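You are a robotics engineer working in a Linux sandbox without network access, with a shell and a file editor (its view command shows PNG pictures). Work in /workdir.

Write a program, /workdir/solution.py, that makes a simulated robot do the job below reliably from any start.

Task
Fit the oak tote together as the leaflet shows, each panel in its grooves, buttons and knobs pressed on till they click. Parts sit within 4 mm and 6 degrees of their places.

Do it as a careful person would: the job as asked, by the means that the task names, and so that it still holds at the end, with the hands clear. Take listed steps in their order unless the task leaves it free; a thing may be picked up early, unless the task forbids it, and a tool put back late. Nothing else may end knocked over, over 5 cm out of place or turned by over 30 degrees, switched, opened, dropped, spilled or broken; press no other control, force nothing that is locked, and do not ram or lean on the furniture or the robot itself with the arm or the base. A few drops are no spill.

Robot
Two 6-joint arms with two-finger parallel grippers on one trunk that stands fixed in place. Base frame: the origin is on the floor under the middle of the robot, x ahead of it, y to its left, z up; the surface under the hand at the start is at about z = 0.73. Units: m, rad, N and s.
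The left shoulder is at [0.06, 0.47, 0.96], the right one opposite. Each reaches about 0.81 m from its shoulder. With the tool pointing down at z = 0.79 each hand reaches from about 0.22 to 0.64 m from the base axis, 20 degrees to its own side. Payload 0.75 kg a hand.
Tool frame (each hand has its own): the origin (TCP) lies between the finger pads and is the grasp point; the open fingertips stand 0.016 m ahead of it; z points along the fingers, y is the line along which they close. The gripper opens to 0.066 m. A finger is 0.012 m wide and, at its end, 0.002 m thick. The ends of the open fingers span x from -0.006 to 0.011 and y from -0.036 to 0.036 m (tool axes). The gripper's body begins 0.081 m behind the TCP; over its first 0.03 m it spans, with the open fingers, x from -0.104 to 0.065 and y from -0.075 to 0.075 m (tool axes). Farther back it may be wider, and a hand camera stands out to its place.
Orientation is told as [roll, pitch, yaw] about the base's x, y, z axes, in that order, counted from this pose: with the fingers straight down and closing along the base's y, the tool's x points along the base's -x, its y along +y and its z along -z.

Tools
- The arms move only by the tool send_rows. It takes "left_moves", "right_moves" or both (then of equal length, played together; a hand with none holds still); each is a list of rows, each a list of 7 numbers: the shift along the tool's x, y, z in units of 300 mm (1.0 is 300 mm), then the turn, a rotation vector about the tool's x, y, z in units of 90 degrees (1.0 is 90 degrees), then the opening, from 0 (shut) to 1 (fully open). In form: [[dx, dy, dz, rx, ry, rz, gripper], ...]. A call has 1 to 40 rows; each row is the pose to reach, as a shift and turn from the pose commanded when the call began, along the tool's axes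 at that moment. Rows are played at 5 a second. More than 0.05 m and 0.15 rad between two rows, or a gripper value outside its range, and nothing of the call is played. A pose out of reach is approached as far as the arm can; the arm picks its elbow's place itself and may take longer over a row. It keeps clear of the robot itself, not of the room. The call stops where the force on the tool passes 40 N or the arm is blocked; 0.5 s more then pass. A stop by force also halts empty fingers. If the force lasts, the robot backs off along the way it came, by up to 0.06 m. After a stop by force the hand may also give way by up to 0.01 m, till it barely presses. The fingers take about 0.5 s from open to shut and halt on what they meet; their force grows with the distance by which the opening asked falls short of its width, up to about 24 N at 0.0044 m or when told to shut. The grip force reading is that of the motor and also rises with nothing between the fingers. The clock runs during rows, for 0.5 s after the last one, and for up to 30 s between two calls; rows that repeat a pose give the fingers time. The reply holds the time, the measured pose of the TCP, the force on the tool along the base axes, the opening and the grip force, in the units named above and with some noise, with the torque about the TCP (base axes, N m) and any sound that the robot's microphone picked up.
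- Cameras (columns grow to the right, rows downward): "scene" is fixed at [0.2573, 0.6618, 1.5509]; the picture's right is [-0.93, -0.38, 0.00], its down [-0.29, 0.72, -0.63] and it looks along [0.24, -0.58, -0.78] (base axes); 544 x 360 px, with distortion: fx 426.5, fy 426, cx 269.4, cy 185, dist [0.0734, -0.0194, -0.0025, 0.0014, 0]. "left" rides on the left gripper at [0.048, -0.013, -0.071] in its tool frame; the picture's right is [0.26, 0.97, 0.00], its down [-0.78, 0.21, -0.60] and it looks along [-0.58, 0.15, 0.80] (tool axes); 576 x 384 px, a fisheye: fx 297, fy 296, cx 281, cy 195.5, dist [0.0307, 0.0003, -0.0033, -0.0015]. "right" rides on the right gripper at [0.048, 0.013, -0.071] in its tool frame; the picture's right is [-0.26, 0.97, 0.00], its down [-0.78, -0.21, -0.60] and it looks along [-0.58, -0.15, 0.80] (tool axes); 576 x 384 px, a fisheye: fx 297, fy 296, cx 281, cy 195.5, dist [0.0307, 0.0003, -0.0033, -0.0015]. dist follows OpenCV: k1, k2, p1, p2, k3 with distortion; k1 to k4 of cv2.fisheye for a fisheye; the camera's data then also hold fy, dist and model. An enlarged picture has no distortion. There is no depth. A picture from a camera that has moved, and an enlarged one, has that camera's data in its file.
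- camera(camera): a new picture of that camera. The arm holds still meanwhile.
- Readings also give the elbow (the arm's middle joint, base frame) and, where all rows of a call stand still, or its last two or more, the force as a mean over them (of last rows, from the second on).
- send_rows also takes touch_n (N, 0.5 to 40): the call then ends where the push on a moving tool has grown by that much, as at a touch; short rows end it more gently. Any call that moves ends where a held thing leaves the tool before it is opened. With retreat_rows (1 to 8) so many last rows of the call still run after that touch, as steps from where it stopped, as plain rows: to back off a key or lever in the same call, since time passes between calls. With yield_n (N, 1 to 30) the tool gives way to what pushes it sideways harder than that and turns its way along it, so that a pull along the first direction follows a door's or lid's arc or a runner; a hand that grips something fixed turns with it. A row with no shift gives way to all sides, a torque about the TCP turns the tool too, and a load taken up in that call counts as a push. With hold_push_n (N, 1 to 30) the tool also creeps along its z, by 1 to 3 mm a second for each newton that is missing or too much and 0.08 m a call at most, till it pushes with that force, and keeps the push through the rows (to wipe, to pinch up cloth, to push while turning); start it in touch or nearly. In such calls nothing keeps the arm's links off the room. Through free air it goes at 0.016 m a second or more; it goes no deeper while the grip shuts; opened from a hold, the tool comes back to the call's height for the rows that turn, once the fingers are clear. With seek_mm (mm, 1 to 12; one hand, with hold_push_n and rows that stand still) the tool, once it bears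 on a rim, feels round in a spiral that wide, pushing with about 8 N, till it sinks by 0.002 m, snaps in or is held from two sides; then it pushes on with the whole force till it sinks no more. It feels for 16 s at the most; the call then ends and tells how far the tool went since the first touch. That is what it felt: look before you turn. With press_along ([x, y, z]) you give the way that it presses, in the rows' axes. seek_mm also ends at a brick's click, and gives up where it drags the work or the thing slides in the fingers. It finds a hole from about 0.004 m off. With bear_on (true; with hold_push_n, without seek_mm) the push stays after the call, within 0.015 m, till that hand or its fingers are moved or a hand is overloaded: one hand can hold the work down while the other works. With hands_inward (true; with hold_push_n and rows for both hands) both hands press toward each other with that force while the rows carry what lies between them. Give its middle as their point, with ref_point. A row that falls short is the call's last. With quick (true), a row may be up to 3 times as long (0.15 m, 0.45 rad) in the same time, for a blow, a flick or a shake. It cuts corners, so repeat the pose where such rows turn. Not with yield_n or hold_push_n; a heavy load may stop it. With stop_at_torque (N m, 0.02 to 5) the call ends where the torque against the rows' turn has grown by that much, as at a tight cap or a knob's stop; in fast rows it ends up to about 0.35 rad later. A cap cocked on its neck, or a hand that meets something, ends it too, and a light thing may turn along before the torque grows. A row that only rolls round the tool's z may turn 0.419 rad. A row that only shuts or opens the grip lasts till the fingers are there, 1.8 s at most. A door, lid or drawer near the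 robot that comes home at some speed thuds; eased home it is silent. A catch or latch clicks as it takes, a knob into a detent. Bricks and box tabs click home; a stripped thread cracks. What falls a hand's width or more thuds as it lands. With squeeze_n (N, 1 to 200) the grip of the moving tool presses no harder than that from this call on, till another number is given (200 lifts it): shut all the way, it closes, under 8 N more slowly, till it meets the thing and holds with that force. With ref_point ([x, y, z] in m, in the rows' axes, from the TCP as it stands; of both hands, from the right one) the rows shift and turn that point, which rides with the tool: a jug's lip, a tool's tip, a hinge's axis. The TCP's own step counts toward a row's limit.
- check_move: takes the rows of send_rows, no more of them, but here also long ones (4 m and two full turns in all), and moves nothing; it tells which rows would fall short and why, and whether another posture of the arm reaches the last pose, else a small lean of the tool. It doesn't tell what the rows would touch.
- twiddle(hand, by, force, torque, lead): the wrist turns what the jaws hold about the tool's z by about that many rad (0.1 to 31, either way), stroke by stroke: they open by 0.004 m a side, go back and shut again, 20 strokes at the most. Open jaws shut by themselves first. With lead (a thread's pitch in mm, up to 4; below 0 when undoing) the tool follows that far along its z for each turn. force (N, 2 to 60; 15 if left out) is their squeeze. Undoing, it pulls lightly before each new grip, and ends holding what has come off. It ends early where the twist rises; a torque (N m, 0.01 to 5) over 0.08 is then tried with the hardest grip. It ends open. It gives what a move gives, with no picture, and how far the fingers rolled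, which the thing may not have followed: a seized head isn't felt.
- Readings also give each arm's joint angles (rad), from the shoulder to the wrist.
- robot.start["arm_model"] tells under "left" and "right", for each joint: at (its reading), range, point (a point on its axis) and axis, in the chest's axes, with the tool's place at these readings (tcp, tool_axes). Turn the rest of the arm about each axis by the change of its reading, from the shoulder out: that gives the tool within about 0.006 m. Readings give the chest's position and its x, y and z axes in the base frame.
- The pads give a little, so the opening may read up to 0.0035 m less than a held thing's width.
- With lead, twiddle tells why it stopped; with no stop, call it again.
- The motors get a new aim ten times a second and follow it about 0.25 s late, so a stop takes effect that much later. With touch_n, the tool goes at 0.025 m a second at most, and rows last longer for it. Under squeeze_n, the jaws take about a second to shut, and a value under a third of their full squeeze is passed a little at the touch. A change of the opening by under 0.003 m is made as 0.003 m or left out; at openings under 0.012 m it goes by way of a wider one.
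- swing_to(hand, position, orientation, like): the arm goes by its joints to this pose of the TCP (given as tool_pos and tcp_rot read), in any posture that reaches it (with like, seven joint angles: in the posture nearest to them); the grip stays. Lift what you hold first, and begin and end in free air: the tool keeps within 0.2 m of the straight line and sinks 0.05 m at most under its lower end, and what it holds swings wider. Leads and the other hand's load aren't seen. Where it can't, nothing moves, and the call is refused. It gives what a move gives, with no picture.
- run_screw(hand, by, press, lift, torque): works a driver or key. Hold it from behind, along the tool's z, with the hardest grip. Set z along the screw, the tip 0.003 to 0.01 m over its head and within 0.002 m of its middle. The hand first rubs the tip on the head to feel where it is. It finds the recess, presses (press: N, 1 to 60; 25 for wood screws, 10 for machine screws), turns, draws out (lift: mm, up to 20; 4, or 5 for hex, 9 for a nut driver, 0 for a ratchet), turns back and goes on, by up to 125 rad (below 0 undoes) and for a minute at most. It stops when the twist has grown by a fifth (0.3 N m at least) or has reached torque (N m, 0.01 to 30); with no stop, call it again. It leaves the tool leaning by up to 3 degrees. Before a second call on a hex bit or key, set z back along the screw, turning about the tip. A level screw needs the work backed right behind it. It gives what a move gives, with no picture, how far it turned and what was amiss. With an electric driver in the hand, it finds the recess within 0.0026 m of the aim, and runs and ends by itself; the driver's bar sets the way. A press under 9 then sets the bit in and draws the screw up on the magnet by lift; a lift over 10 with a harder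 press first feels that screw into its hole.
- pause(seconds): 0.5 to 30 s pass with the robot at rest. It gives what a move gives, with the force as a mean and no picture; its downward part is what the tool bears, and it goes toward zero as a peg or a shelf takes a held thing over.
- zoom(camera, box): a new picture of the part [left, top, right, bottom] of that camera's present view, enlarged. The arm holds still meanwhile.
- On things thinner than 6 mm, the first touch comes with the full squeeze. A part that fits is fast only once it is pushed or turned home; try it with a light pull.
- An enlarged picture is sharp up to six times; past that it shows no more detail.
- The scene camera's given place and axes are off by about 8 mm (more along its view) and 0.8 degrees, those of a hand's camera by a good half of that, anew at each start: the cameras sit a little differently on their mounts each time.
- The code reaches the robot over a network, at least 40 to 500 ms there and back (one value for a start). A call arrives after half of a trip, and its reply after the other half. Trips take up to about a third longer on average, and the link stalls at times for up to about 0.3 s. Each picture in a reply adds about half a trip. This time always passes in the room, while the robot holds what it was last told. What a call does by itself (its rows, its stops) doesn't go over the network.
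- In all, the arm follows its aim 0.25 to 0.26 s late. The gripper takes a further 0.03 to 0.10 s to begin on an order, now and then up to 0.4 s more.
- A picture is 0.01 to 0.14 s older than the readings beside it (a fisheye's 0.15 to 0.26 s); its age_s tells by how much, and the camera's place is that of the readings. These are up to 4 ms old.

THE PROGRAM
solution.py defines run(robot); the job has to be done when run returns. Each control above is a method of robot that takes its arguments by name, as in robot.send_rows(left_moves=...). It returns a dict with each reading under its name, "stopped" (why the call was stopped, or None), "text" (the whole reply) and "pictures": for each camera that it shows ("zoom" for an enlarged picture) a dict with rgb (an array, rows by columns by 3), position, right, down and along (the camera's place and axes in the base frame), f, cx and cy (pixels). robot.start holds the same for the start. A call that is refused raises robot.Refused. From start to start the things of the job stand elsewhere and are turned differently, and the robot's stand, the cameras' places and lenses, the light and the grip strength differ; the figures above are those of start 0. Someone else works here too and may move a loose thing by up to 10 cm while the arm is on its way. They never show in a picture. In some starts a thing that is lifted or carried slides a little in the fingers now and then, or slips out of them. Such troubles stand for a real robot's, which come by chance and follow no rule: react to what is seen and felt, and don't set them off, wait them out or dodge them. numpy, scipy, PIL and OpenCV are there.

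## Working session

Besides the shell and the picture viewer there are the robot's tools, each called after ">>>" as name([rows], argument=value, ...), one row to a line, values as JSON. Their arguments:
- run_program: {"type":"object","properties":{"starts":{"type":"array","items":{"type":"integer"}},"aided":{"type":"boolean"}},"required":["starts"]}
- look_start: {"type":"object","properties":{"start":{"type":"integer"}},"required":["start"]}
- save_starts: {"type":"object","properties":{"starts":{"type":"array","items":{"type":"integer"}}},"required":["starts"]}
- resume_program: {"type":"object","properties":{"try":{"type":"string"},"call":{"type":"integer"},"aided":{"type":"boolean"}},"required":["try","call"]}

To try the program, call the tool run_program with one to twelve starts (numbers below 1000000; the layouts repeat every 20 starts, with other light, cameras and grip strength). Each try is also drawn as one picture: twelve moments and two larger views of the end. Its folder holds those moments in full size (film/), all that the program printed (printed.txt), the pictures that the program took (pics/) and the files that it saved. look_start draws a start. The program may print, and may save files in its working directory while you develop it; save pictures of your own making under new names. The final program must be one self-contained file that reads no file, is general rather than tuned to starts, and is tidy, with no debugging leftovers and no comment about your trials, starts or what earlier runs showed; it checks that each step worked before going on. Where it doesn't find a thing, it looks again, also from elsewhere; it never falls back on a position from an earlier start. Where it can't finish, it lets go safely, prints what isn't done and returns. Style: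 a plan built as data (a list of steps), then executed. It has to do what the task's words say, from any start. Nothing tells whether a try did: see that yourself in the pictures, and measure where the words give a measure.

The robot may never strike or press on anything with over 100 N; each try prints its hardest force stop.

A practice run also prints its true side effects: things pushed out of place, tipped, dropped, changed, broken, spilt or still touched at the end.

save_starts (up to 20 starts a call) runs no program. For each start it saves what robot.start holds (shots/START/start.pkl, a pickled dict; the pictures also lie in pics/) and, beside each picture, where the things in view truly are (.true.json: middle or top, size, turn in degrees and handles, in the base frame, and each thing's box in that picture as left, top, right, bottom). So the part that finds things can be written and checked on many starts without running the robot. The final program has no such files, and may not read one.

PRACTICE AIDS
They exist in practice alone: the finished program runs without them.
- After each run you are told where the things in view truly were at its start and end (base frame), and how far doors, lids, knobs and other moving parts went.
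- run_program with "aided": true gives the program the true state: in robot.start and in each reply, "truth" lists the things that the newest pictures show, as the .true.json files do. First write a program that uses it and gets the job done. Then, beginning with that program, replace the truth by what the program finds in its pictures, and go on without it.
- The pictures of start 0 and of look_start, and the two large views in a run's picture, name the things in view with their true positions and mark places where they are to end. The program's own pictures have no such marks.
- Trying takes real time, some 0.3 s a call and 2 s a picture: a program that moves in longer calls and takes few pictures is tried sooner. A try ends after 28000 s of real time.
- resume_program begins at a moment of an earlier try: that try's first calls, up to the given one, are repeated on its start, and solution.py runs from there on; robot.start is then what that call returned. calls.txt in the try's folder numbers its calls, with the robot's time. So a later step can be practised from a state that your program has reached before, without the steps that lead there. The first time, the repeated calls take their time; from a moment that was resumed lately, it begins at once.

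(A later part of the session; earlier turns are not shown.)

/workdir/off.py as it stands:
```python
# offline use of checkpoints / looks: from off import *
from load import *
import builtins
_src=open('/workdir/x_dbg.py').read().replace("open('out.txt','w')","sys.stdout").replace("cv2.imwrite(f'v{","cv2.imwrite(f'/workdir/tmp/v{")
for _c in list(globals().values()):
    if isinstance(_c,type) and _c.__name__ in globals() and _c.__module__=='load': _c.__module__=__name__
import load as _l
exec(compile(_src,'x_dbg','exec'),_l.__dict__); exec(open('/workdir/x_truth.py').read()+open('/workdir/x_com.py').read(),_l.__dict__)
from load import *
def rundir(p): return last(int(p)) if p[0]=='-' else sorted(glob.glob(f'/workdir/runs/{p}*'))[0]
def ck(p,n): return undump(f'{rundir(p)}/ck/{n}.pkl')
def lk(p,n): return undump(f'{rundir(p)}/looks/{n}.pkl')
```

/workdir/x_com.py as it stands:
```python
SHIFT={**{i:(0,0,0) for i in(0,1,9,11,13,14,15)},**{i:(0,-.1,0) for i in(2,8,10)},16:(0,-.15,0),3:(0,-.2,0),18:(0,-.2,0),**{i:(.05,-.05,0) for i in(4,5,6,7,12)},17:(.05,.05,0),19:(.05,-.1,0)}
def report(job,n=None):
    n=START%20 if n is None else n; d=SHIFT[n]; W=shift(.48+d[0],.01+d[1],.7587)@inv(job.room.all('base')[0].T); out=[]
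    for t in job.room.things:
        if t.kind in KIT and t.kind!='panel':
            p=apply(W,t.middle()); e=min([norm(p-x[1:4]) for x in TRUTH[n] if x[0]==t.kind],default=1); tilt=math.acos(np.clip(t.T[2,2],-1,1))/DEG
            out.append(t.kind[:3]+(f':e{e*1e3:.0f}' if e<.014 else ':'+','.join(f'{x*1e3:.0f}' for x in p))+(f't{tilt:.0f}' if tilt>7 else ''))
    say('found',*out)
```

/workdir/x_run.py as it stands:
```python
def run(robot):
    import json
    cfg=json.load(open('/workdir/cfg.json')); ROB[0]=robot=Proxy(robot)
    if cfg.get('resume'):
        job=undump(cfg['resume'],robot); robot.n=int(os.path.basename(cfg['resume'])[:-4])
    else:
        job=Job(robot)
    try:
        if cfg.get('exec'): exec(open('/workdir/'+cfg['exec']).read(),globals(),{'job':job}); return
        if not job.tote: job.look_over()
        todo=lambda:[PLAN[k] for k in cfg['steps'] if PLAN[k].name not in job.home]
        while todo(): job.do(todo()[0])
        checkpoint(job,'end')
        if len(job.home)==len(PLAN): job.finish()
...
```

View /workdir/tmp/a.png

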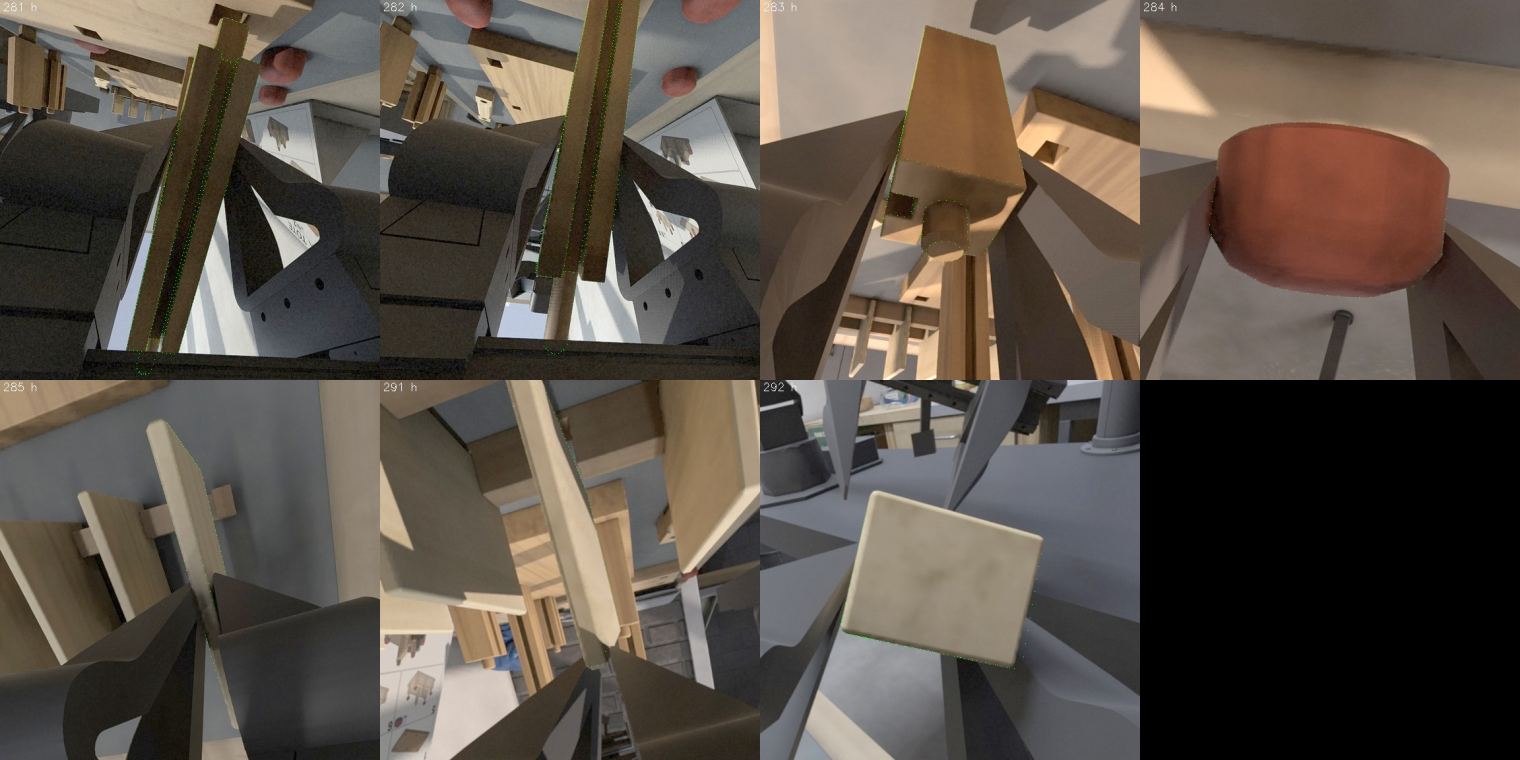

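```bash
cd /workdir && export OMP_NUM_THREADS=1 OPENBLAS_NUM_THREADS=1 && cat mk.sh rs.sh && wc -l src/*.py x_*.py && (timeout 280 python t_dry.py 1 3 > tmp/dry1.txt 2>&1 & timeout 280 python t_dry.py 12 16 > tmp/dry2.txt 2>&1; wait; tail -n 12 tmp/dry1.txt tmp/dry2.txt | cut -c1-220)
```

```text
#!/bin/bash
cd /workdir; cat src/*.py "$@" > solution.py; python -m py_compile solution.py; date +%T
#!/bin/bash
# rs.sh RUNPREFIX CALL STEPS [EXECFILE]: build a dev solution that resumes there (RUNPREFIX - = fresh); STEPS = python expr e.g. "range(6)" or "[7,9]"
cd /workdir
python - "$@" <<'P'
import sys,json,glob,os
a=sys.argv[1:]; c={'steps':list(eval(a[2]))}
if a[0]!='-':
    c['resume']=sorted(glob.glob(f'/workdir/runs/{a[0]}*'))[0]+f'/ck/{a[1]}.pkl'; assert os.path.exists(c['resume'])
if len(a)>3: c['exec']=a[3]
json.dump(c,open('cfg.json','w'))
P
./mk.sh x_dbg.py x_truth.py x_com.py x_hooks.py x_run.py
   207 src/a_geom.py
   112 src/b_kin.py
   287 src/c_fit.py
   165 src/d_kit.py
   263 src/e_arm.py
   213 src/f_room.py
    97 src/g_find.py
   104 src/g_plan_view.py
   205 src/g_search.py
   247 src/h_plan.py
   199 src/i_hands.py
   459 src/j_job.py
    40 x_cal.py
     8 x_com.py
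    52 x_dbg.py
    32 x_e1.py
    43 x_e2.py
    96 x_hooks.py
    16 x_run.py
     1 x_truth.py
  2846 total
==> tmp/dry1.txt <==
1 53s 5: L(0,55)t45 REST[301  63 756] R(0,35)t25 >
3 68s 1: R(0,122)t65 room0.03 > | 6: R(0,25)t15 > drop44 gap2.5 | 15: L(0,12)t40^ REST[346  24 759] R(0,12)t0 > | 16: R(0,0)t90 skew[-12.   0.]^ > gap2.1

==> tmp/dry2.txt <==
12 91s 0: FETCH corner post R(0,55)t55 skew[-12.   0.] REST[341 -68 755] L(0,65)t78 PASS(0,122)t45 > | 4: L(0,55)t102 PASS(0,14)t140 PASS(0,35)t25 > | 6: R(28,0)t65 PASS(-14,16)t55 > drop34 room0.09 | 7: R(14,25)t45 > dr
16 63s 2: L(0,35)t55 > room0.05 | 6: R(0,16)t15 PASS(40,16)t55 > drop34 room0.09 | 8: R(14,16)t15 > drop24 | 13: L(0,12)t20^ REST[340  75 758] R(0,12)t20^ > | 15: L(0,8)t65^ room0.04 REST[340  75 758]lean R(0,12)t20^ >
```

```bash
cd /workdir && cat src/j_job.py
```

```text
# --------------------------------------------------------------------------------------
# The plan, in the leaflet's order
# --------------------------------------------------------------------------------------
class Step:
    """One part to fit. `place` is its pose on the base board; each of `mates` names the part that takes it, the
    point of the new part that enters first, and how high above its place the new part then is."""

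    def __init__(self, name, kind, place, mates, tolerance, clicks=False):
        self.name, self.kind, self.place, self.mates, self.clicks = name, kind, place, mates, clicks
        self.tolerance = np.array(tolerance) * MM
        self.rise = max(height for _, _, height in mates)


def leaflet_plan():
    rows, sides, half = {"far": 1, "near": -1}, {"left": 1, "right": -1}, PITCH / 2
    tenon = [("base", (0, 0, -TENON_LENGTH), TENON_LENGTH)]
    end, low, middle = half - POST_HALF + GROOVE_DEPTH / 2, -PANEL_HEIGHT / 2, PANEL_HEIGHT / 2
    corners = [(f"{row} {side}", x * half, y * PITCH) for row, x in rows.items() for side, y in sides.items()]
    plan = [Step(f"{row} tall post", "tall post", upright((x * half, 0, 0), math.pi / 2), tenon, (0.7, 0.7))
            for row, x in rows.items()]
    plan += [Step(f"{corner} post", "corner post", upright((x, y, 0), math.atan2(-y / 2, -x) - math.pi / 4), tenon,
                  (0.7, 0.7)) for corner, x, y in corners]
    plan += [Step(f"{corner} panel", "panel", upright((x, y / 2, middle), math.copysign(math.pi / 2, y)),
                  [(f"{corner.split()[0]} tall post", (-end, 0, low), TALL_BODY),
                   (f"{corner} post", (end, 0, low), CORNER_BODY)], (0.5, 0.3)) for corner, x, y in corners]
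    plan += [Step(f"{side} end panel", "panel", upright((0, y * PITCH, middle)),
                  [(f"{row} {side} post", (x * end, 0, low), CORNER_BODY) for row, x in rows.items()], (0.5, 0.3))
             for side, y in sides.items()]
    plan += [Step(f"{corner} button", "button", shift(x, y, CORNER_BODY),
                  [(f"{corner} post", (0, 0, 0), CORNER_TOP - CORNER_BODY)], (0.5, 0.5), True) for corner, x, y in corners]
    plan += [Step("bar", "bar", shift(z=TALL_BODY + BAR_HALF[2]),
                  [(f"{row} tall post", (x * half, 0, -BAR_HALF[2]), TALL_TOP - TALL_BODY) for row, x in rows.items()],
                  (0.5, 0.5))]
    plan += [Step(f"{row} knob", "knob", shift(x * half, 0, TALL_BODY + 2 * BAR_HALF[2]),
                  [(f"{row} tall post", (0, 0, 0), TALL_TOP - TALL_BODY - 2 * BAR_HALF[2])], (0.5, 0.5), True)
             for row, x in rows.items()]
    return plan


PANEL_HEIGHT, CLEARANCE = 71 * MM, 12 * MM
PLAN = leaflet_plan()
PLACES = {"base": np.eye(4), **{step.name: step.place for step in PLAN}}


# --------------------------------------------------------------------------------------
# Fitting one held part to the tote
# --------------------------------------------------------------------------------------
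class Fitting:
    def __init__(self, job, step, arm, alike, drop):
        self.job, self.room, self.hands, self.step, self.arm = job, job.room, job.hands, step, arm
        self.thing, self.drop, self.watcher, self.hold, self.looks = arm.held, drop, None, None, 0
        arm.hold = arm.hold @ inv(alike)
        self.thing.T = arm.tool() @ arm.hold
        self.mates = [job.tote[name] for name, _, _ in step.mates]
        self.leads = np.array([point for _, point, _ in step.mates], float)
        self.heights = np.array([height for _, _, height in step.mates])
        self.openings = [apply(inv(PLACES[name]) @ step.place, point) + UP * height for name, point, height in step.mates]

    def mouths(self):
        return np.array([apply(mate.T, point) for mate, point in zip(self.mates, self.openings)])

    def goal(self):
        """The part's pose when it is home, from where its mates stand."""
        base, mouths = self.job.tote["base"].T, self.mouths()
        R = (base @ self.step.place)[:3, :3]
        if len(mouths) > 1:
            wanted, listed = mouths[1] - mouths[0], R @ (self.leads[1] - self.leads[0])
            R = about(2, math.atan2(wanted[1], wanted[0]) - math.atan2(listed[1], listed[0])) @ R
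        return pose(R, np.mean(mouths - np.outer(self.heights, base[:3, 2]) - self.leads @ R.T, 0))

    def tool_at(self, height, goal=None):
        return (self.goal() if goal is None else goal) @ pose(None, np.multiply.outer(height, EZ)) @ inv(self.arm.hold)

    def misses(self):
        """Where the part's leading points are from their mouths, in the part's axes."""
        return (apply(self.thing.T, self.leads) - self.mouths()) @ self.goal()[:3, :3]

    def reckon(self, pics, pivot):
        """Narrows down where the tote, the mates and the held part are; tells how well each of them showed."""
        arm, thing, tote, base = self.arm, self.thing, list(self.job.tote.values()), self.job.tote["base"]
        tool, posts = arm.tool(pics[0].q), [mate for mate in self.mates if mate is not base]
        slid = 0.7 if self.looks else 2.0
        priors = [(tote, carried(spread((slid, slid, 0.7), (0.15, 0.15, 0.35 * slid)), base.T[:3, 3], pivot)),
                  (pics[1:], spread(1.2, 0.25)),
                  ([thing], carried(spread((1.2, 0.4, 1.2), (0.5, 1.5, 0.5), tool), apply(tool, PINCH), pivot))]
        priors += [([post], carried(spread((0.6, 0.6, 0.15), (0.5, 0.5, 2.5)), post.T[:3, 3], pivot)) for post in posts]
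        belief, shown = Belief(pivot, priors), {}
        for things in [[part for part in tote if part not in posts]] + [[one] for one in posts + [thing]]:
            if thing in things:
                self.hands.find_hold(arm, pics, 1)
            shown[things[0]] = max([belief.observe(pic, things, self.room.solids(things)) for pic in pics])
        arm.hold = inv(tool) @ thing.T
        return shown

    def look(self, which):
        """Measures the part against its mates, with the working hand's camera and the watching one."""
        arm, thing = self.arm, self.thing
        self.hands.check_hold(arm)
        self.job.level_tote()
        mouths, corners = self.mouths(), thing.corners()
        around = (mouths[which, None] + np.array(square(0, 0, 0.03)) @ np.eye(2, 3)).reshape(-1, 3)
        corners[:, 2] = np.minimum(corners[:, 2], mouths[which[0], 2] + 0.05)
        pics = [arm.picture(np.vstack([around, corners]), 0.01)]
        if self.watcher:
            pics.append(self.watcher.picture(np.vstack([around, mouths, thing.corners()]), 0.025))
        shown = self.reckon(pics, mouths[which].mean(0))
        self.looks += 1
        if shown[thing] < SEEN or slip(self.hold, arm.hold) > 1.5:
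            raise Trouble(f"the {thing.kind} has slipped in the fingers")
        if thing.misturned():
            raise Trouble(f"the grooves of the {thing.kind} face the wrong way")
        for (name, _, _), mate in zip(self.step.mates, self.mates):
            if self.looks > 1 and name != "base" and shown[mate] < SEEN and not mate.checked:
                mate.checked = True
                self.job.home.remove(name)
                raise Trouble(f"the {name} does not show in its place")

    def enter(self, which):
        """Gets the leading points numbered `which`, which are level with each other, into their mouths."""
        arm, height = self.arm, self.heights[which[0]]
        for attempt in range(8):
            arm.slide(self.tool_at(height + 9 * MM))
            self.look(which)
            goal = self.goal()
            goal = moved(goal, np.mean(self.mouths()[which] - apply(goal @ shift(z=height), self.leads[which]), 0))
            goal = goal @ shift(*0.55 * MM * math.sqrt(max(attempt - 1, 0)) * about(2, 2.4 * attempt)[0])
            T, point = self.tool_at(height, goal), apply(arm.hold, self.leads[which].mean(0))
            if turn_between(T, arm.tool()) > 3 * DEG or norm(self.misses()[which, :2].mean(0)) > 5 * MM:
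                continue
            arm.slide(moved(T, UP * HOVER), pace=3 * MM)
            arm.edge_in(T, point, goal[:2, :2].T / self.step.tolerance[:, None], (0.4 if len(which) > 1 else 0.8) * DEG)
            arm.plunge(T, point, 5 * MM)
            self.look(which)
            if self.misses()[which, 2].max() < -2 * MM:
                return
        raise Trouble(f"the {self.step.name} does not go in")

    def seat(self):
        """Lowers the part to its place, or as far as the hand can follow it."""
        for extra in (0,) if self.drop else (0, 2 * MM, 4 * MM):
            self.arm.slide(self.tool_at(self.drop - extra), pace=6 * MM, learn=0)
            if (self.misses()[:, 2] + self.heights).min() < MM:
                return

    def press(self):
        """Presses the held button or knob on till it clicks or begins to slide in the fingers."""
        arm = self.arm
        arm.bear_down(self.tool_at(0), arm.hold[:3, 3], 16, lambda height: arm.snaps or height < -2 * MM)

    def run(self):
        """Brings the part to its place and lets go of it there, unless it slips on the way; tells which it was."""
        room, arm, step = self.room, self.arm, self.step
        higher = self.tool_at(step.rise + CLEARANCE + np.array([20, 10, 0]) * MM)
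        poses = [higher[np.argmax(np.minimum(arm.room(higher), 0.05))], *self.tool_at(np.linspace(step.rise, self.drop, 4))]
        poses.append(backed(poses[-1], STANDOFF))
        room.make_way(arm, poses)
        room.go(arm, poses[0])
        if not self.hands.inspect(arm):
            return False
        mouths, self.hold, arm.snaps = self.mouths(), arm.hold, 0
        if room.watch(arm.partner, np.vstack([mouths + UP * MM, mouths + UP * 8 * MM]), poses):
            self.watcher = arm.partner
        try:
            for height in sorted(set(self.heights), reverse=True):
                self.enter(np.flatnonzero(self.heights == height))
        except Trouble:
            arm.slide(moved(arm.tool(), UP * max(CLEARANCE - self.misses()[:, 2].min(), 0)))
            raise
        self.press() if step.clicks else self.seat()
        self.hands.let_go(arm)
        return True


# --------------------------------------------------------------------------------------
# The whole job
# --------------------------------------------------------------------------------------
class Pick:
    """What picking one part up with one arm costs for each listed grasp, and how the fingers then close."""

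    def __init__(self, thing, arm, costs, closings):
        self.thing, self.arm, self.costs, self.closings = thing, arm, costs, closings


class Job:
    def __init__(self, robot):
        self.room = Room(robot)
        self.hands, self.tote, self.home = Hands(self.room), {}, set()
        self.planner, self.floor, self.fetched, self.astray = self.hands.planner, None, None, None
        self.near, self.troubles = self.room.arms, 0
        self.moves, self.failures, self.presses = Counter(), Counter(), Counter()

    def look_over(self):
        """Calibrates the arms and finds everything on the table."""
        calibration, pics = calibrate(self.room)
        base = self.tote["base"] = calibration.landmarks[0]
        survey(self.room, calibration, pics + look_round(self.room, base))
        self.floor = base.T[2, 3]
        look_for_missing(self.room)

    def level_tote(self):
        """Stands the fitted parts upright on the level board again, each where it was last seen on it."""
        seen = self.tote["base"].T
        base = upright((*seen[:2, 3], self.floor), yaw_of(seen))
        for name, part in self.tote.items():
            T = inv(seen) @ part.T
            part.T = base @ upright((*T[:2, 3], PLACES[name][2, 3]), yaw_of(T))

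    def whim(self, costs):
        """The costs, shaken the more the more has gone wrong, so that a move which failed is not made for ever."""
        return costs + self.troubles * np.random.default_rng(self.troubles).random(np.shape(costs))

    def obstacles_after(self, kind, thing):
        """What will stand about a loose thing once all parts of a kind, and all parts before them, are fitted."""
        steps = PLAN[:max(k for k, step in enumerate(PLAN) if step.kind == kind) + 1]
        fitted = [one for one in self.room.things if any(one.kind == step.kind for step in steps)]
        tote = sum((SHAPES[step.kind].bulk.at(self.tote["base"].T @ step.place) for step in steps), Boxes())
        return self.room.obstacles(without=fitted + [thing]) + tote

    def hemmed_in(self, step):
        """A loose part that the growing tote will make hard to pick up, and that will not be easier to fetch later."""
        for thing in self.room.things:
            if thing.kind in KIT and thing.kind not in HOLDERS and not thing.placed and thing.judged != step.kind:
                later = self.planner.easiest_pick(thing, self.obstacles_after(thing.kind, thing))
                if later > 4:
                    now = self.planner.easiest_pick(thing, self.room.obstacles(without=[thing]))
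                    if now < min(later - 1.5, NEVER - 2, self.planner.easiest_pick(thing, self.obstacles_after(step.kind, thing)) + 0.5):
                        return thing
                thing.judged = step.kind
        return None

    def for_later(self, thing):
        """The values of grasps and the obstacles by which to choose where a part is to wait for its turn."""
        values = dict.fromkeys(self.room.arms, np.minimum(HANDLING[thing.kind].costs, PASSING))
        return values, self.room.obstacles(without=[thing]) + self.obstacles_after(thing.kind, thing)

    def by_resting(self, picks, values, obstacles, best):
        """The best of `best` and those picks after which the part is set down, as (cost, pick, grasp number)."""
        options = [(costs[g], pick, g) for pick in picks for costs in [self.whim(pick.costs)]
                   for g in np.flatnonzero(costs < NEVER)]
        tried = []
        for cost, pick, g in sorted(options, key=first):
            how, G = HANDLING[pick.thing.kind], HANDLING[pick.thing.kind].G[g]
            sort = (pick, round(3 * math.acos(np.clip(G[2, 2], -1, 1))))
            if len(tried) < 6 and sort not in tried and any(how.restings(G)):
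                tried.append(sort)
                total, released, _ = self.planner.resting_place(pick.arm, pick.thing, G, values, obstacles(pick.thing), best[0] - cost - 0.5)
                if released is not None:
                    best = (cost + total, pick, g)
        return best

    def start_on(self, pick, g):
        """Picks a part up, or first looks at it closely."""
        thing = pick.thing
        if thing.checked or in_holder(thing) and not self.troubles:
            self.hands.pick(pick.arm, thing, HANDLING[thing.kind].G[g], pick.closings[g])
        else:
            self.hands.sight(pick.arm, thing)

    def picks(self, things):
        return [Pick(thing, arm, *self.planner.picks(arm, thing, self.room.obstacles(without=[thing]), 1.2 - 2 * self.troubles))
                for thing in things for arm in self.room.arms]

    def fetch(self, step, thing):
        """Picks up a part that is to wait for its turn elsewhere."""
        values, obstacles = self.for_later(thing)
        _, pick, g = self.by_resting(self.picks([thing]), values, lambda _: obstacles, (NEVER, None, None))
        if pick is None:
            thing.judged = step.kind
        else:
            self.fetched = thing
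            self.start_on(pick, g)

    def put_by(self, arm):
        """Sets the held part down where it can be picked up when its turn comes."""
        _, released, resting = self.planner.resting_place(arm, arm.held, inv(arm.hold), *self.for_later(arm.held))
        if released is None:
            raise Trouble(f"no room to set the {arm.held.kind} down")
        self.hands.set_down(arm, released, resting)
        self.fetched = None

    def pick_up(self, step, direct):
        """Picks up the loose part that is easiest to bring to the step's place."""
        room = self.room
        picks = self.picks(thing for thing in room.all(step.kind) if not thing.placed)
        if not picks:
            look_for_missing(room)
            raise Trouble(f"no {step.kind} was to be seen")
        for pick in picks:
            pick.costs[:] += 2 * (not pick.thing.checked)
        least = min(costs.min() for costs in direct.values()) + min(pick.costs.min() for pick in picks)
        for handovers in range(3):
            values = self.planner.values(step.kind, direct, handovers)
            totals = self.whim(np.array([pick.costs + values[pick.arm] for pick in picks]))
            if totals.min() < least + (handovers + 1) * PASSING:
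                break
        k, g = np.unravel_index(totals.argmin(), totals.shape)
        cost, pick, g = self.by_resting(picks, values, lambda thing: room.obstacles(without=[thing]), (min(totals.min(), NEVER), picks[k], g))
        if cost >= NEVER:
            raise Trouble(f"no grasp brings a {step.kind} to its place")
        self.start_on(pick, g)

    def carry_on(self, step, arm, goal, direct):
        """Fits the held part, or passes it on or sets it down if that leads there more easily."""
        planner, how, thing, G = self.planner, HANDLING[step.kind], arm.held, inv(arm.hold)
        self.hands.check_hold(arm)
        fitting = self.whim(planner.fits(arm, thing, G[None], goal, step.rise + CLEARANCE)[..., 0] + how.cost(G) + how.risk(G))
        easiest = min(fitting.min() - 2, NEVER - 2)
        if easiest > PASSING + min(costs.min() for costs in direct.values()):
            values = planner.values(step.kind, direct, 1)
            passing = self.whim(how.passes_from(G) + values[arm.partner])
            cost, released, resting = planner.resting_place(arm, thing, G, values, self.room.obstacles(without=[thing]), easiest)
            for k in np.argsort(passing)[:20]:
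                place = planner.meeting(arm, thing, G, how.G[k]) if passing[k] < cost else None
                if place is not None:
                    return self.hands.hand_over(arm, how.G[k], place)
            if released is not None:
                return self.hands.set_down(arm, released, resting)
        if fitting.min() >= NEVER:
            raise Trouble(f"no grasp brings the {step.kind} to its place")
        drop, way = np.unravel_index(fitting.argmin(), fitting.shape)
        if Fitting(self, step, arm, how.alike[way], how.drops[drop]).run():
            self.tote[step.name], thing.placed, thing.clicked = thing, True, arm.snaps > 0
            self.near = [arm, arm.partner]

    def measure(self, step):
        """Looks at a fitted part; gives its pose, counted from where it belongs, or None if it does not show."""
        room, thing, base = self.room, self.tote[step.name], self.tote["base"]
        self.level_tote()
        rest, pics = [part for part in self.tote.values() if part is not thing], []
        for arm in (arm for arm in self.near if not arm.held):
            eye = arm.tool() @ arm.mount
            sight = thing.middle() - eye[:3, 3]
            if norm(sight) < 0.45 and unit(sight) @ eye[:3, 2] > 0.6:
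                pics.append(arm.picture(thing.corners(), 0.05))
        while len(pics) < 2:
            arm = min(room.idle(), key=lambda arm: norm(thing.middle() - arm.chain.shoulder))
            pics.append(look_at(room, arm, thing.middle(), 0.22, 70 * len(pics) - 35, 50, 0.04 + thing.size() / 2))
        pics = [pic for pic in pics if pic]
        for pic in pics:
            found = Fit([pic], [part.solid() for part in rest], room.solids(rest), thing.middle(), spread(1.5, 0.3))
            pic.T = inv(found.motion) @ pic.T
        place = base.T @ step.place
        poses = [moved(thing.T, UP * height) for height in np.arange(0, min(step.rise, CORNER_BODY) + 3 * MM, 7 * MM)]
        score, T = best_fit(pics, [one.solid() for one in room.standing([thing])], step.kind, poses, spread((1, 1, 2.5), 1), 60)
        self.near = []
        if score < SEEN:
            return None
        thing.T = T
        self.hands.read_grooves(thing, pics)
        return inv(place) @ T

    def make_sure(self, step):
        """Checks that a fitted part is home, and presses on it if it is not."""
        thing, pressed = self.tote[step.name], self.presses[step.name]
        slack = 2 if thing.clicked else 1

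        def engaged(off):
            return (off is not None and norm(off[:2, 3]) < 4 * MM * slack and off[2, 2] > math.cos(8 * DEG * slack)
                    and off[2, 3] < min(step.rise, CORNER_BODY) - MM and not thing.misturned())

        released, off = thing.T, self.measure(step)
        if not engaged(off):
            thing.T = released
            off = self.measure(step)
        if off is None:
            raise Lost(thing, "is not in its place")
        height = off[2, 3]
        if engaged(off) and height < 1.8 * MM * slack and (thing.clicked or not step.clicks or pressed > 1):
            return self.home.add(step.name)
        if not engaged(off) or pressed > 2:
            self.strike_out(thing)
            raise Trouble(f"the {step.name} does not sit right")
        self.presses[step.name] += 1
        if step.clicks:
            for arm in self.room.arms:
                arm.snaps = 0
            arm = self.hands.push(thing, 30, lambda arm, above: arm.snaps or above < -height - 4 * MM)
            thing.clicked = thing.clicked or arm.snaps > 0
        else:
            arm = self.hands.push(thing, 8 + height / MM / 2, lambda arm, above: above < 0.5 * MM - height)
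        self.near = [arm, arm.partner]

    def advance(self, step):
        """Makes the next move of a step."""
        self.renumber()
        if step.name in self.tote:
            return self.make_sure(step)
        holder = next((arm for arm in self.room.arms if arm.held), None)
        if holder and (holder.held is self.fetched or holder.held.kind != step.kind):
            return self.put_by(holder)
        urgent = None if holder else self.hemmed_in(step)
        if urgent:
            return self.fetch(step, urgent)
        goal, self.fetched = self.tote["base"].T @ step.place, None
        direct = self.planner.direct(Thing(step.kind, goal), goal, step.rise + CLEARANCE)
        self.carry_on(step, holder, goal, direct) if holder else self.pick_up(step, direct)

    def renumber(self):
        """Turns the loose posts, as they are taken to be, to where their grooves were seen."""
        for thing in (thing for thing in self.room.things if not thing.placed):
            turn = turns(4)[thing.misturned()]
            thing.move_to(thing.T @ turn)
            for arm in (arm for arm in self.room.arms if arm.held is thing):
                arm.hold = arm.hold @ turn

    def strike_out(self, thing):
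        """Counts a part as a loose one again."""
        thing.placed = thing.checked = False
        for name in [name for name, part in self.tote.items() if part is thing]:
            del self.tote[name], self.presses[name]
            self.home.discard(name)

    def do(self, step):
        """Makes one move of a step, and copes with what goes wrong in it."""
        self.troubles = self.failures[step.name]
        self.moves[step.name] += 1
        if self.troubles > 7 or self.moves[step.name] > 40:
            raise Trouble(f"the {step.name} failed too often")
        try:
            if self.astray is not None:
                near, self.astray = self.astray, None
                look_for_missing(self.room, near)
                for thing in self.room.things:
                    thing.checked = thing.checked or norm(thing.middle() - near) < 3 * MM
            self.advance(step)
        except Trouble as trouble:
            print(f"{step.name}: {trouble}")
            self.failures[step.name] += 1
            if isinstance(trouble, Lost) and not any(arm.held is trouble.thing for arm in self.room.arms):
                self.strike_out(trouble.thing)
                self.room.things.remove(trouble.thing)
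                self.astray = trouble.thing.middle()

    def pending(self):
        return [step for step in PLAN if step.name not in self.home]

    def finish(self):
        """Sets down whatever a hand still holds, and takes both hands clear."""
        for arm in self.room.arms:
            try:
                if arm.held:
                    self.put_by(arm)
                self.room.park(arm)
            except Trouble as trouble:
                print(f"The {arm.name} hand stays where it is: {trouble}")


def run(robot):
    job = Job(robot)
    try:
        job.look_over()
        while job.pending():
            job.do(job.pending()[0])
        print("The tote is fitted together.")
    except (Trouble, robot.Refused) as trouble:
        print(f"Stopped: {trouble}. Not done:", ", ".join(step.name for step in job.pending()))
    job.finish()
```

```bash
cd /workdir && cat x_hooks.py x_run.py x_dbg.py && ./rs.sh - 0 "range(19)"
```

```text
@hook(Hands,'locate')
def _(old,s,thing,pics,*a,**k):
    f=old(s,thing,pics,*a,**k)
    if thing is not pics[0].arm.held:
        n=show('take',pics[0],[(thing.shape,f.motion@thing.T)],s.room.solids([thing])); say(f'  see v{n}',tw(untwist(f.motion,thing.middle())),f'{f.score:.2f}/{f.support:.0f}')
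    else: HOLDS.append(f)
    return f
HOLDS=[]
@hook(Hands,'find_hold')
def _(old,s,arm,pics,ways):
    h=arm.hold; HOLDS.clear()
    if ways>1: os.makedirs('holds',exist_ok=True); dump((s,arm,pics),f'holds/{NSH[0]+1}.pkl')
    old(s,arm,pics,ways); n=0
    if ways>1: n=show('hold',pics[0],[arm.held.solid()])
    if n or slip(h,arm.hold)>.7: say(f'  hold v{n}','SLIP'*int(slip(h,arm.hold)>1),tw(untwist(arm.hold@inv(h),PINCH)),*[f'{f.score:.2f}/{f.worth:.0f}' for f in HOLDS],f'gap {arm.gap*1e3:.1f}')
@hook(Hands,'pick')
def _(old,s,arm,thing,G,c):
    say(stamp(),'pick',arm.name,thing.kind,np.round(thing.T[:3,3]*1e3),gname(G),np.round(rotvec(c.skew)[[0,2]]/DEG) if c.askew else '','^'*(c.higher>0)+'|'*(c.slack<.009),f'room {arm.room(c.tool(thing.T@G)):.2f}'); return old(s,arm,thing,G,c)
@hook(Arm,'grip')
def _(old,s,o,*a):
    if o==0: say('  shut',tw(untwist(s.tool()@inv(s.tool(s.want)),s.tool()[:3,3])),brief(s))
    return old(s,o,*a)
@hook(Hands,'hand_over')
def _(old,s,arm,G,place):
    say(stamp(),'hand over from',arm.name,gname(G),'at',np.round(place[:3,3]*1e3)); return old(s,arm,G,place)
@hook(Hands,'sight')
def _(old,s,arm,thing):
    T=thing.T; p=thing.middle()
    try: old(s,arm,thing)
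    finally: say(stamp(),'sight',thing.kind,(thing.middle()-p)*1e3,f'{turn_between(T,thing.T)/DEG:.0f}deg tilt {math.acos(min(1,thing.T[2,2]))/DEG:.0f}',FITS[-1])
FITS=['']
_best_fit=best_fit
def best_fit(pics,solids,kind,*a,**k):
    score,T=_best_fit(pics,solids,kind,*a,**k)
    if sys._getframe(1).f_code.co_name in('sight','measure') and len(pics)>1:
        FITS.append(f'{score:.2f} v{[show(kind,p,[(SHAPES[kind],T)],solids) for p in pics]}')
    return score,T
@hook(Job,'measure')
def _(old,s,step):
    r=None
    try: r=old(s,step); return r
    finally: say(stamp(),'measure',None if r is None else tw(untwist(r)),FITS[-1],'clicked'*step.clicks*(step.name in s.tote and s.tote[step.name].clicked))
@hook(Fitting,'reckon')
def _(old,s,pics,pivot):
    T=s.job.tote['base'].T; shown=old(s,pics,pivot); os.makedirs('looks',exist_ok=True); s.pics=pics
    things=[s.thing]+s.mates+[p for p in s.job.tote.values() if p not in s.mates]
    ns=[show(s.step.name,pic,[t.solid() for t in things],s.room.solids(things)) for pic in pics]
    dump(s,f'looks/{ns[0]}.pkl'); s.pics=None
    say(f'  look v{ns}','miss',*(s.misses()*1e3),'rot',rotvec(inv(s.goal())@s.thing.T)/DEG,'sc',np.round(np.array(list(shown.values()))*100).astype(int),'tote',tw(untwist(s.job.tote['base'].T@inv(T),pivot))[:3],brief(s.arm))
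    Fitting.now=s; return shown
def now(arm): return (*(Fitting.now.misses()*1e3),) if arm.held else ()
@hook(Arm,'edge_in')
def _(old,s,T,point,*a):
    n=ROB[0].n; old(s,T,point,*a); say('  edged',ROB[0].n-n,*now(s),tw(untwist(s.tool()@inv(T),apply(T,point))),brief(s))
@hook(Arm,'plunge')
def _(old,s,T,point,*a):
    n=ROB[0].n; r=old(s,T,point,*a); say('  plunged',ROB[0].n-n,*now(s),brief(s)); return r
@hook(Arm,'bear_down')
def _(old,s,T,point,most,done):
    log=[]; f0=np.array(s.reply[s.name+'_contact_force']); rec=[]
    def spy(h):
        d=(apply(s.tool(),point)-apply(T,point))*1e3; log.append(f"{d[0]:.1f},{d[1]:.1f},{d[2]:.1f}:{s.reply[s.name+'_contact_force'][2]-f0[2]:.0f}"+'*'*s.snaps)
        rec.append((s.chain.solve(s.aim),s.q,s.reply[s.name+'_contact_force'],s.chain.jacobian(s.q))); return done(h)
    old(s,T,point,most,spy); say('  bore',*log); pickle.dump(rec,open(f'bore{ROB[0].n}.pkl','wb'))
@hook(Fitting,'seat')
def _(old,s):
    n=ROB[0].n; r=old(s); say('  seated',ROB[0].n-n,*((s.misses()+np.outer(s.heights,UP))*1e3),brief(s.arm)); return r
@hook(Fitting,'run')
def _(old,s):
    say(stamp(),'fit',s.arm.name,gname(shift(*-s.goal()[:3,3])@s.tool_at(0)),f'drop {s.drop*1e3:.0f} room {s.arm.room(s.tool_at(s.drop)):.2f}'); return old(s)
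@hook(Hands,'set_down')
def _(old,s,arm,place,r):
    say(stamp(),'set down',arm.name,'at',np.round(place[:3,3]*1e3),'lying'*int(r[2,2]<.5),'lean'*int(turn_between(place,r)>.1)); return old(s,arm,place,r)
@hook(Hands,'push')
def _(old,s,thing,most,done):
    say(stamp(),'push',thing.kind,most); return old(s,thing,most,done)
@hook(Hands,'let_go')
def _(old,s,arm):
    T=arm.tool()@arm.hold; say('  let go at',T[:3,3]*1e3,rotvec(T@inv(upright((0,0,0),yaw_of(T))))[:2]/DEG,brief(arm)); return old(s,arm)
@hook(Job,'look_over')
def _(old,s):
    old(s); report(s)
LASTSTEP=[None]
@hook(Job,'do')
def _(old,s,step):
    if step is not LASTSTEP[0]: say('STEP',PLAN.index(step),step.name,stamp())
    LASTSTEP[0]=step; checkpoint(s,step.name); return old(s,step)
_lfm=look_for_missing
def look_for_missing(room,near=None):
    m=missing(room); old=list(room.things)
    try: _lfm(room,near)
    finally:
        if m: say(stamp(),'searched',m,'found',[(t.kind,np.round(t.middle()*1e3),round(math.acos(min(1,t.T[2,2]))/DEG)) for t in room.things if t not in old])
import sys
NTR=[0]
def print(*a): say('PRINT',stamp(),*a); NTR[0]+=1
def run(robot):
    import json
    cfg=json.load(open('/workdir/cfg.json')); ROB[0]=robot=Proxy(robot)
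    if cfg.get('resume'):
        job=undump(cfg['resume'],robot); robot.n=int(os.path.basename(cfg['resume'])[:-4])
    else:
        job=Job(robot)
    try:
        if cfg.get('exec'): exec(open('/workdir/'+cfg['exec']).read(),globals(),{'job':job}); return
        if not job.tote: job.look_over()
        todo=lambda:[PLAN[k] for k in cfg['steps'] if PLAN[k].name not in job.home]
        while todo(): job.do(todo()[0])
        checkpoint(job,'end')
        if len(job.home)==len(PLAN): job.finish()
        say('DONE',stamp()); builtins.print('DONE',stamp(),NTR)
    except Exception: say(traceback.format_exc()); builtins.print('EXC',stamp(),NTR,traceback.format_exc()[-90:])
import builtins, pickle, time, os, io, glob, traceback
OUT=open('out.txt','w')
def say(*a,**k): builtins.print(*a,**k,file=OUT); OUT.flush()
np.set_printoptions(precision=1,suppress=True,linewidth=200)
def tw(v): return np.r_[v[:3]*1e3,v[3:]/DEG]
START=int(os.getcwd().split('start')[-1]) if 'start' in os.getcwd() else 0
NSH=[0]
def show(name,pic,movers,solids=()):
    im=pic.rgb.copy()
    for col,m in zip([(0,255,0),(0,255,255),(255,0,255),(255,255,0)]*19,movers):
        P,uv,n,ids=edge_points(pic,[m],[x for x in movers if x is not m]+list(solids),100000)
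        u=np.round(uv).astype(int); im[u[:,1],u[:,0]]=col
    NSH[0]+=1; cv2.putText(im,f'{NSH[0]} {name}',(4,16),0,.55,(255,255,255),1)
    cv2.imwrite(f'v{NSH[0]:03d}.jpg',im[...,::-1],[1,92]); return NSH[0]
def gname(G):
    z=G[:3,2]; return f'p{np.round(apply(G,PINCH)*1e3)} az{math.degrees(math.atan2(z[1],z[0])):.0f} t{math.degrees(math.acos(-z[2])):.0f}'
def extra(r): return [l for l in r['text'].split('\n') if l and not l.startswith(('t:','left_','right_','chest','left j','right j'))]
def brief(arm):
    r=arm.reply; n=arm.name
    return f"F{r[n+'_contact_force']} gap {r[n+'_finger_gap']*1e3:.1f}"
class Proxy:
    def __init__(s,robot,n=0): s.r=robot; s.n=n; s.start=robot.start; s.Refused=robot.Refused; s.t=0
    def __getattr__(s,name):
        def call(**k):
            r=getattr(s.r,name)(**k); s.n+=1; s.t=r.get('t',s.t)
            if name in('send_rows','pause') and (extra(r) or r['stopped']): say(f'   !! call {s.n}',r['stopped'],extra(r))
            return r
        return call
def _static():
    d={'cls:'+k:v for k,v in globals().items() if isinstance(v,type) and v.__module__==Thing.__module__}
    d.update({'shape:'+k:v for k,v in SHAPES.items()}); d.update({f'f{k}':v for k,v in enumerate(FINGERS)}); d.update({'step:'+s.name:s for s in PLAN}); return d
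def dump(obj,path):
    ids={id(v):k for k,v in _static().items()}
    class P(pickle.Pickler):
        def persistent_id(s,o):
            if type(o) is Proxy: return 'robot'
            if isinstance(o,np.ndarray) and o.ndim==3 and o.dtype==np.float32 and o.size>1e5: return 'none'
            return ids.get(id(o))
    with open(path,'wb') as f: P(f).dump(obj)
def undump(path,robot=None):
    d={**_static(),'robot':robot,'none':None}
    class U(pickle.Unpickler):
        def persistent_load(s,k): return d[k]
    return U(open(path,'rb')).load()
def hook(cls,name):
    def deco(f):
        old=getattr(cls,name); setattr(cls,name,lambda *a,**k:f(old,*a,**k))
    return deco
ROB=[None]
def stamp(): return f'[{ROB[0].n} t{ROB[0].t:.0f} cpu{time.process_time():.0f}]'
def checkpoint(job,tag):
    os.makedirs('ck',exist_ok=True); dump(job,f'ck/{ROB[0].n}.pkl'); say(stamp(),'CHECKPOINT',tag)
04:21:55
```

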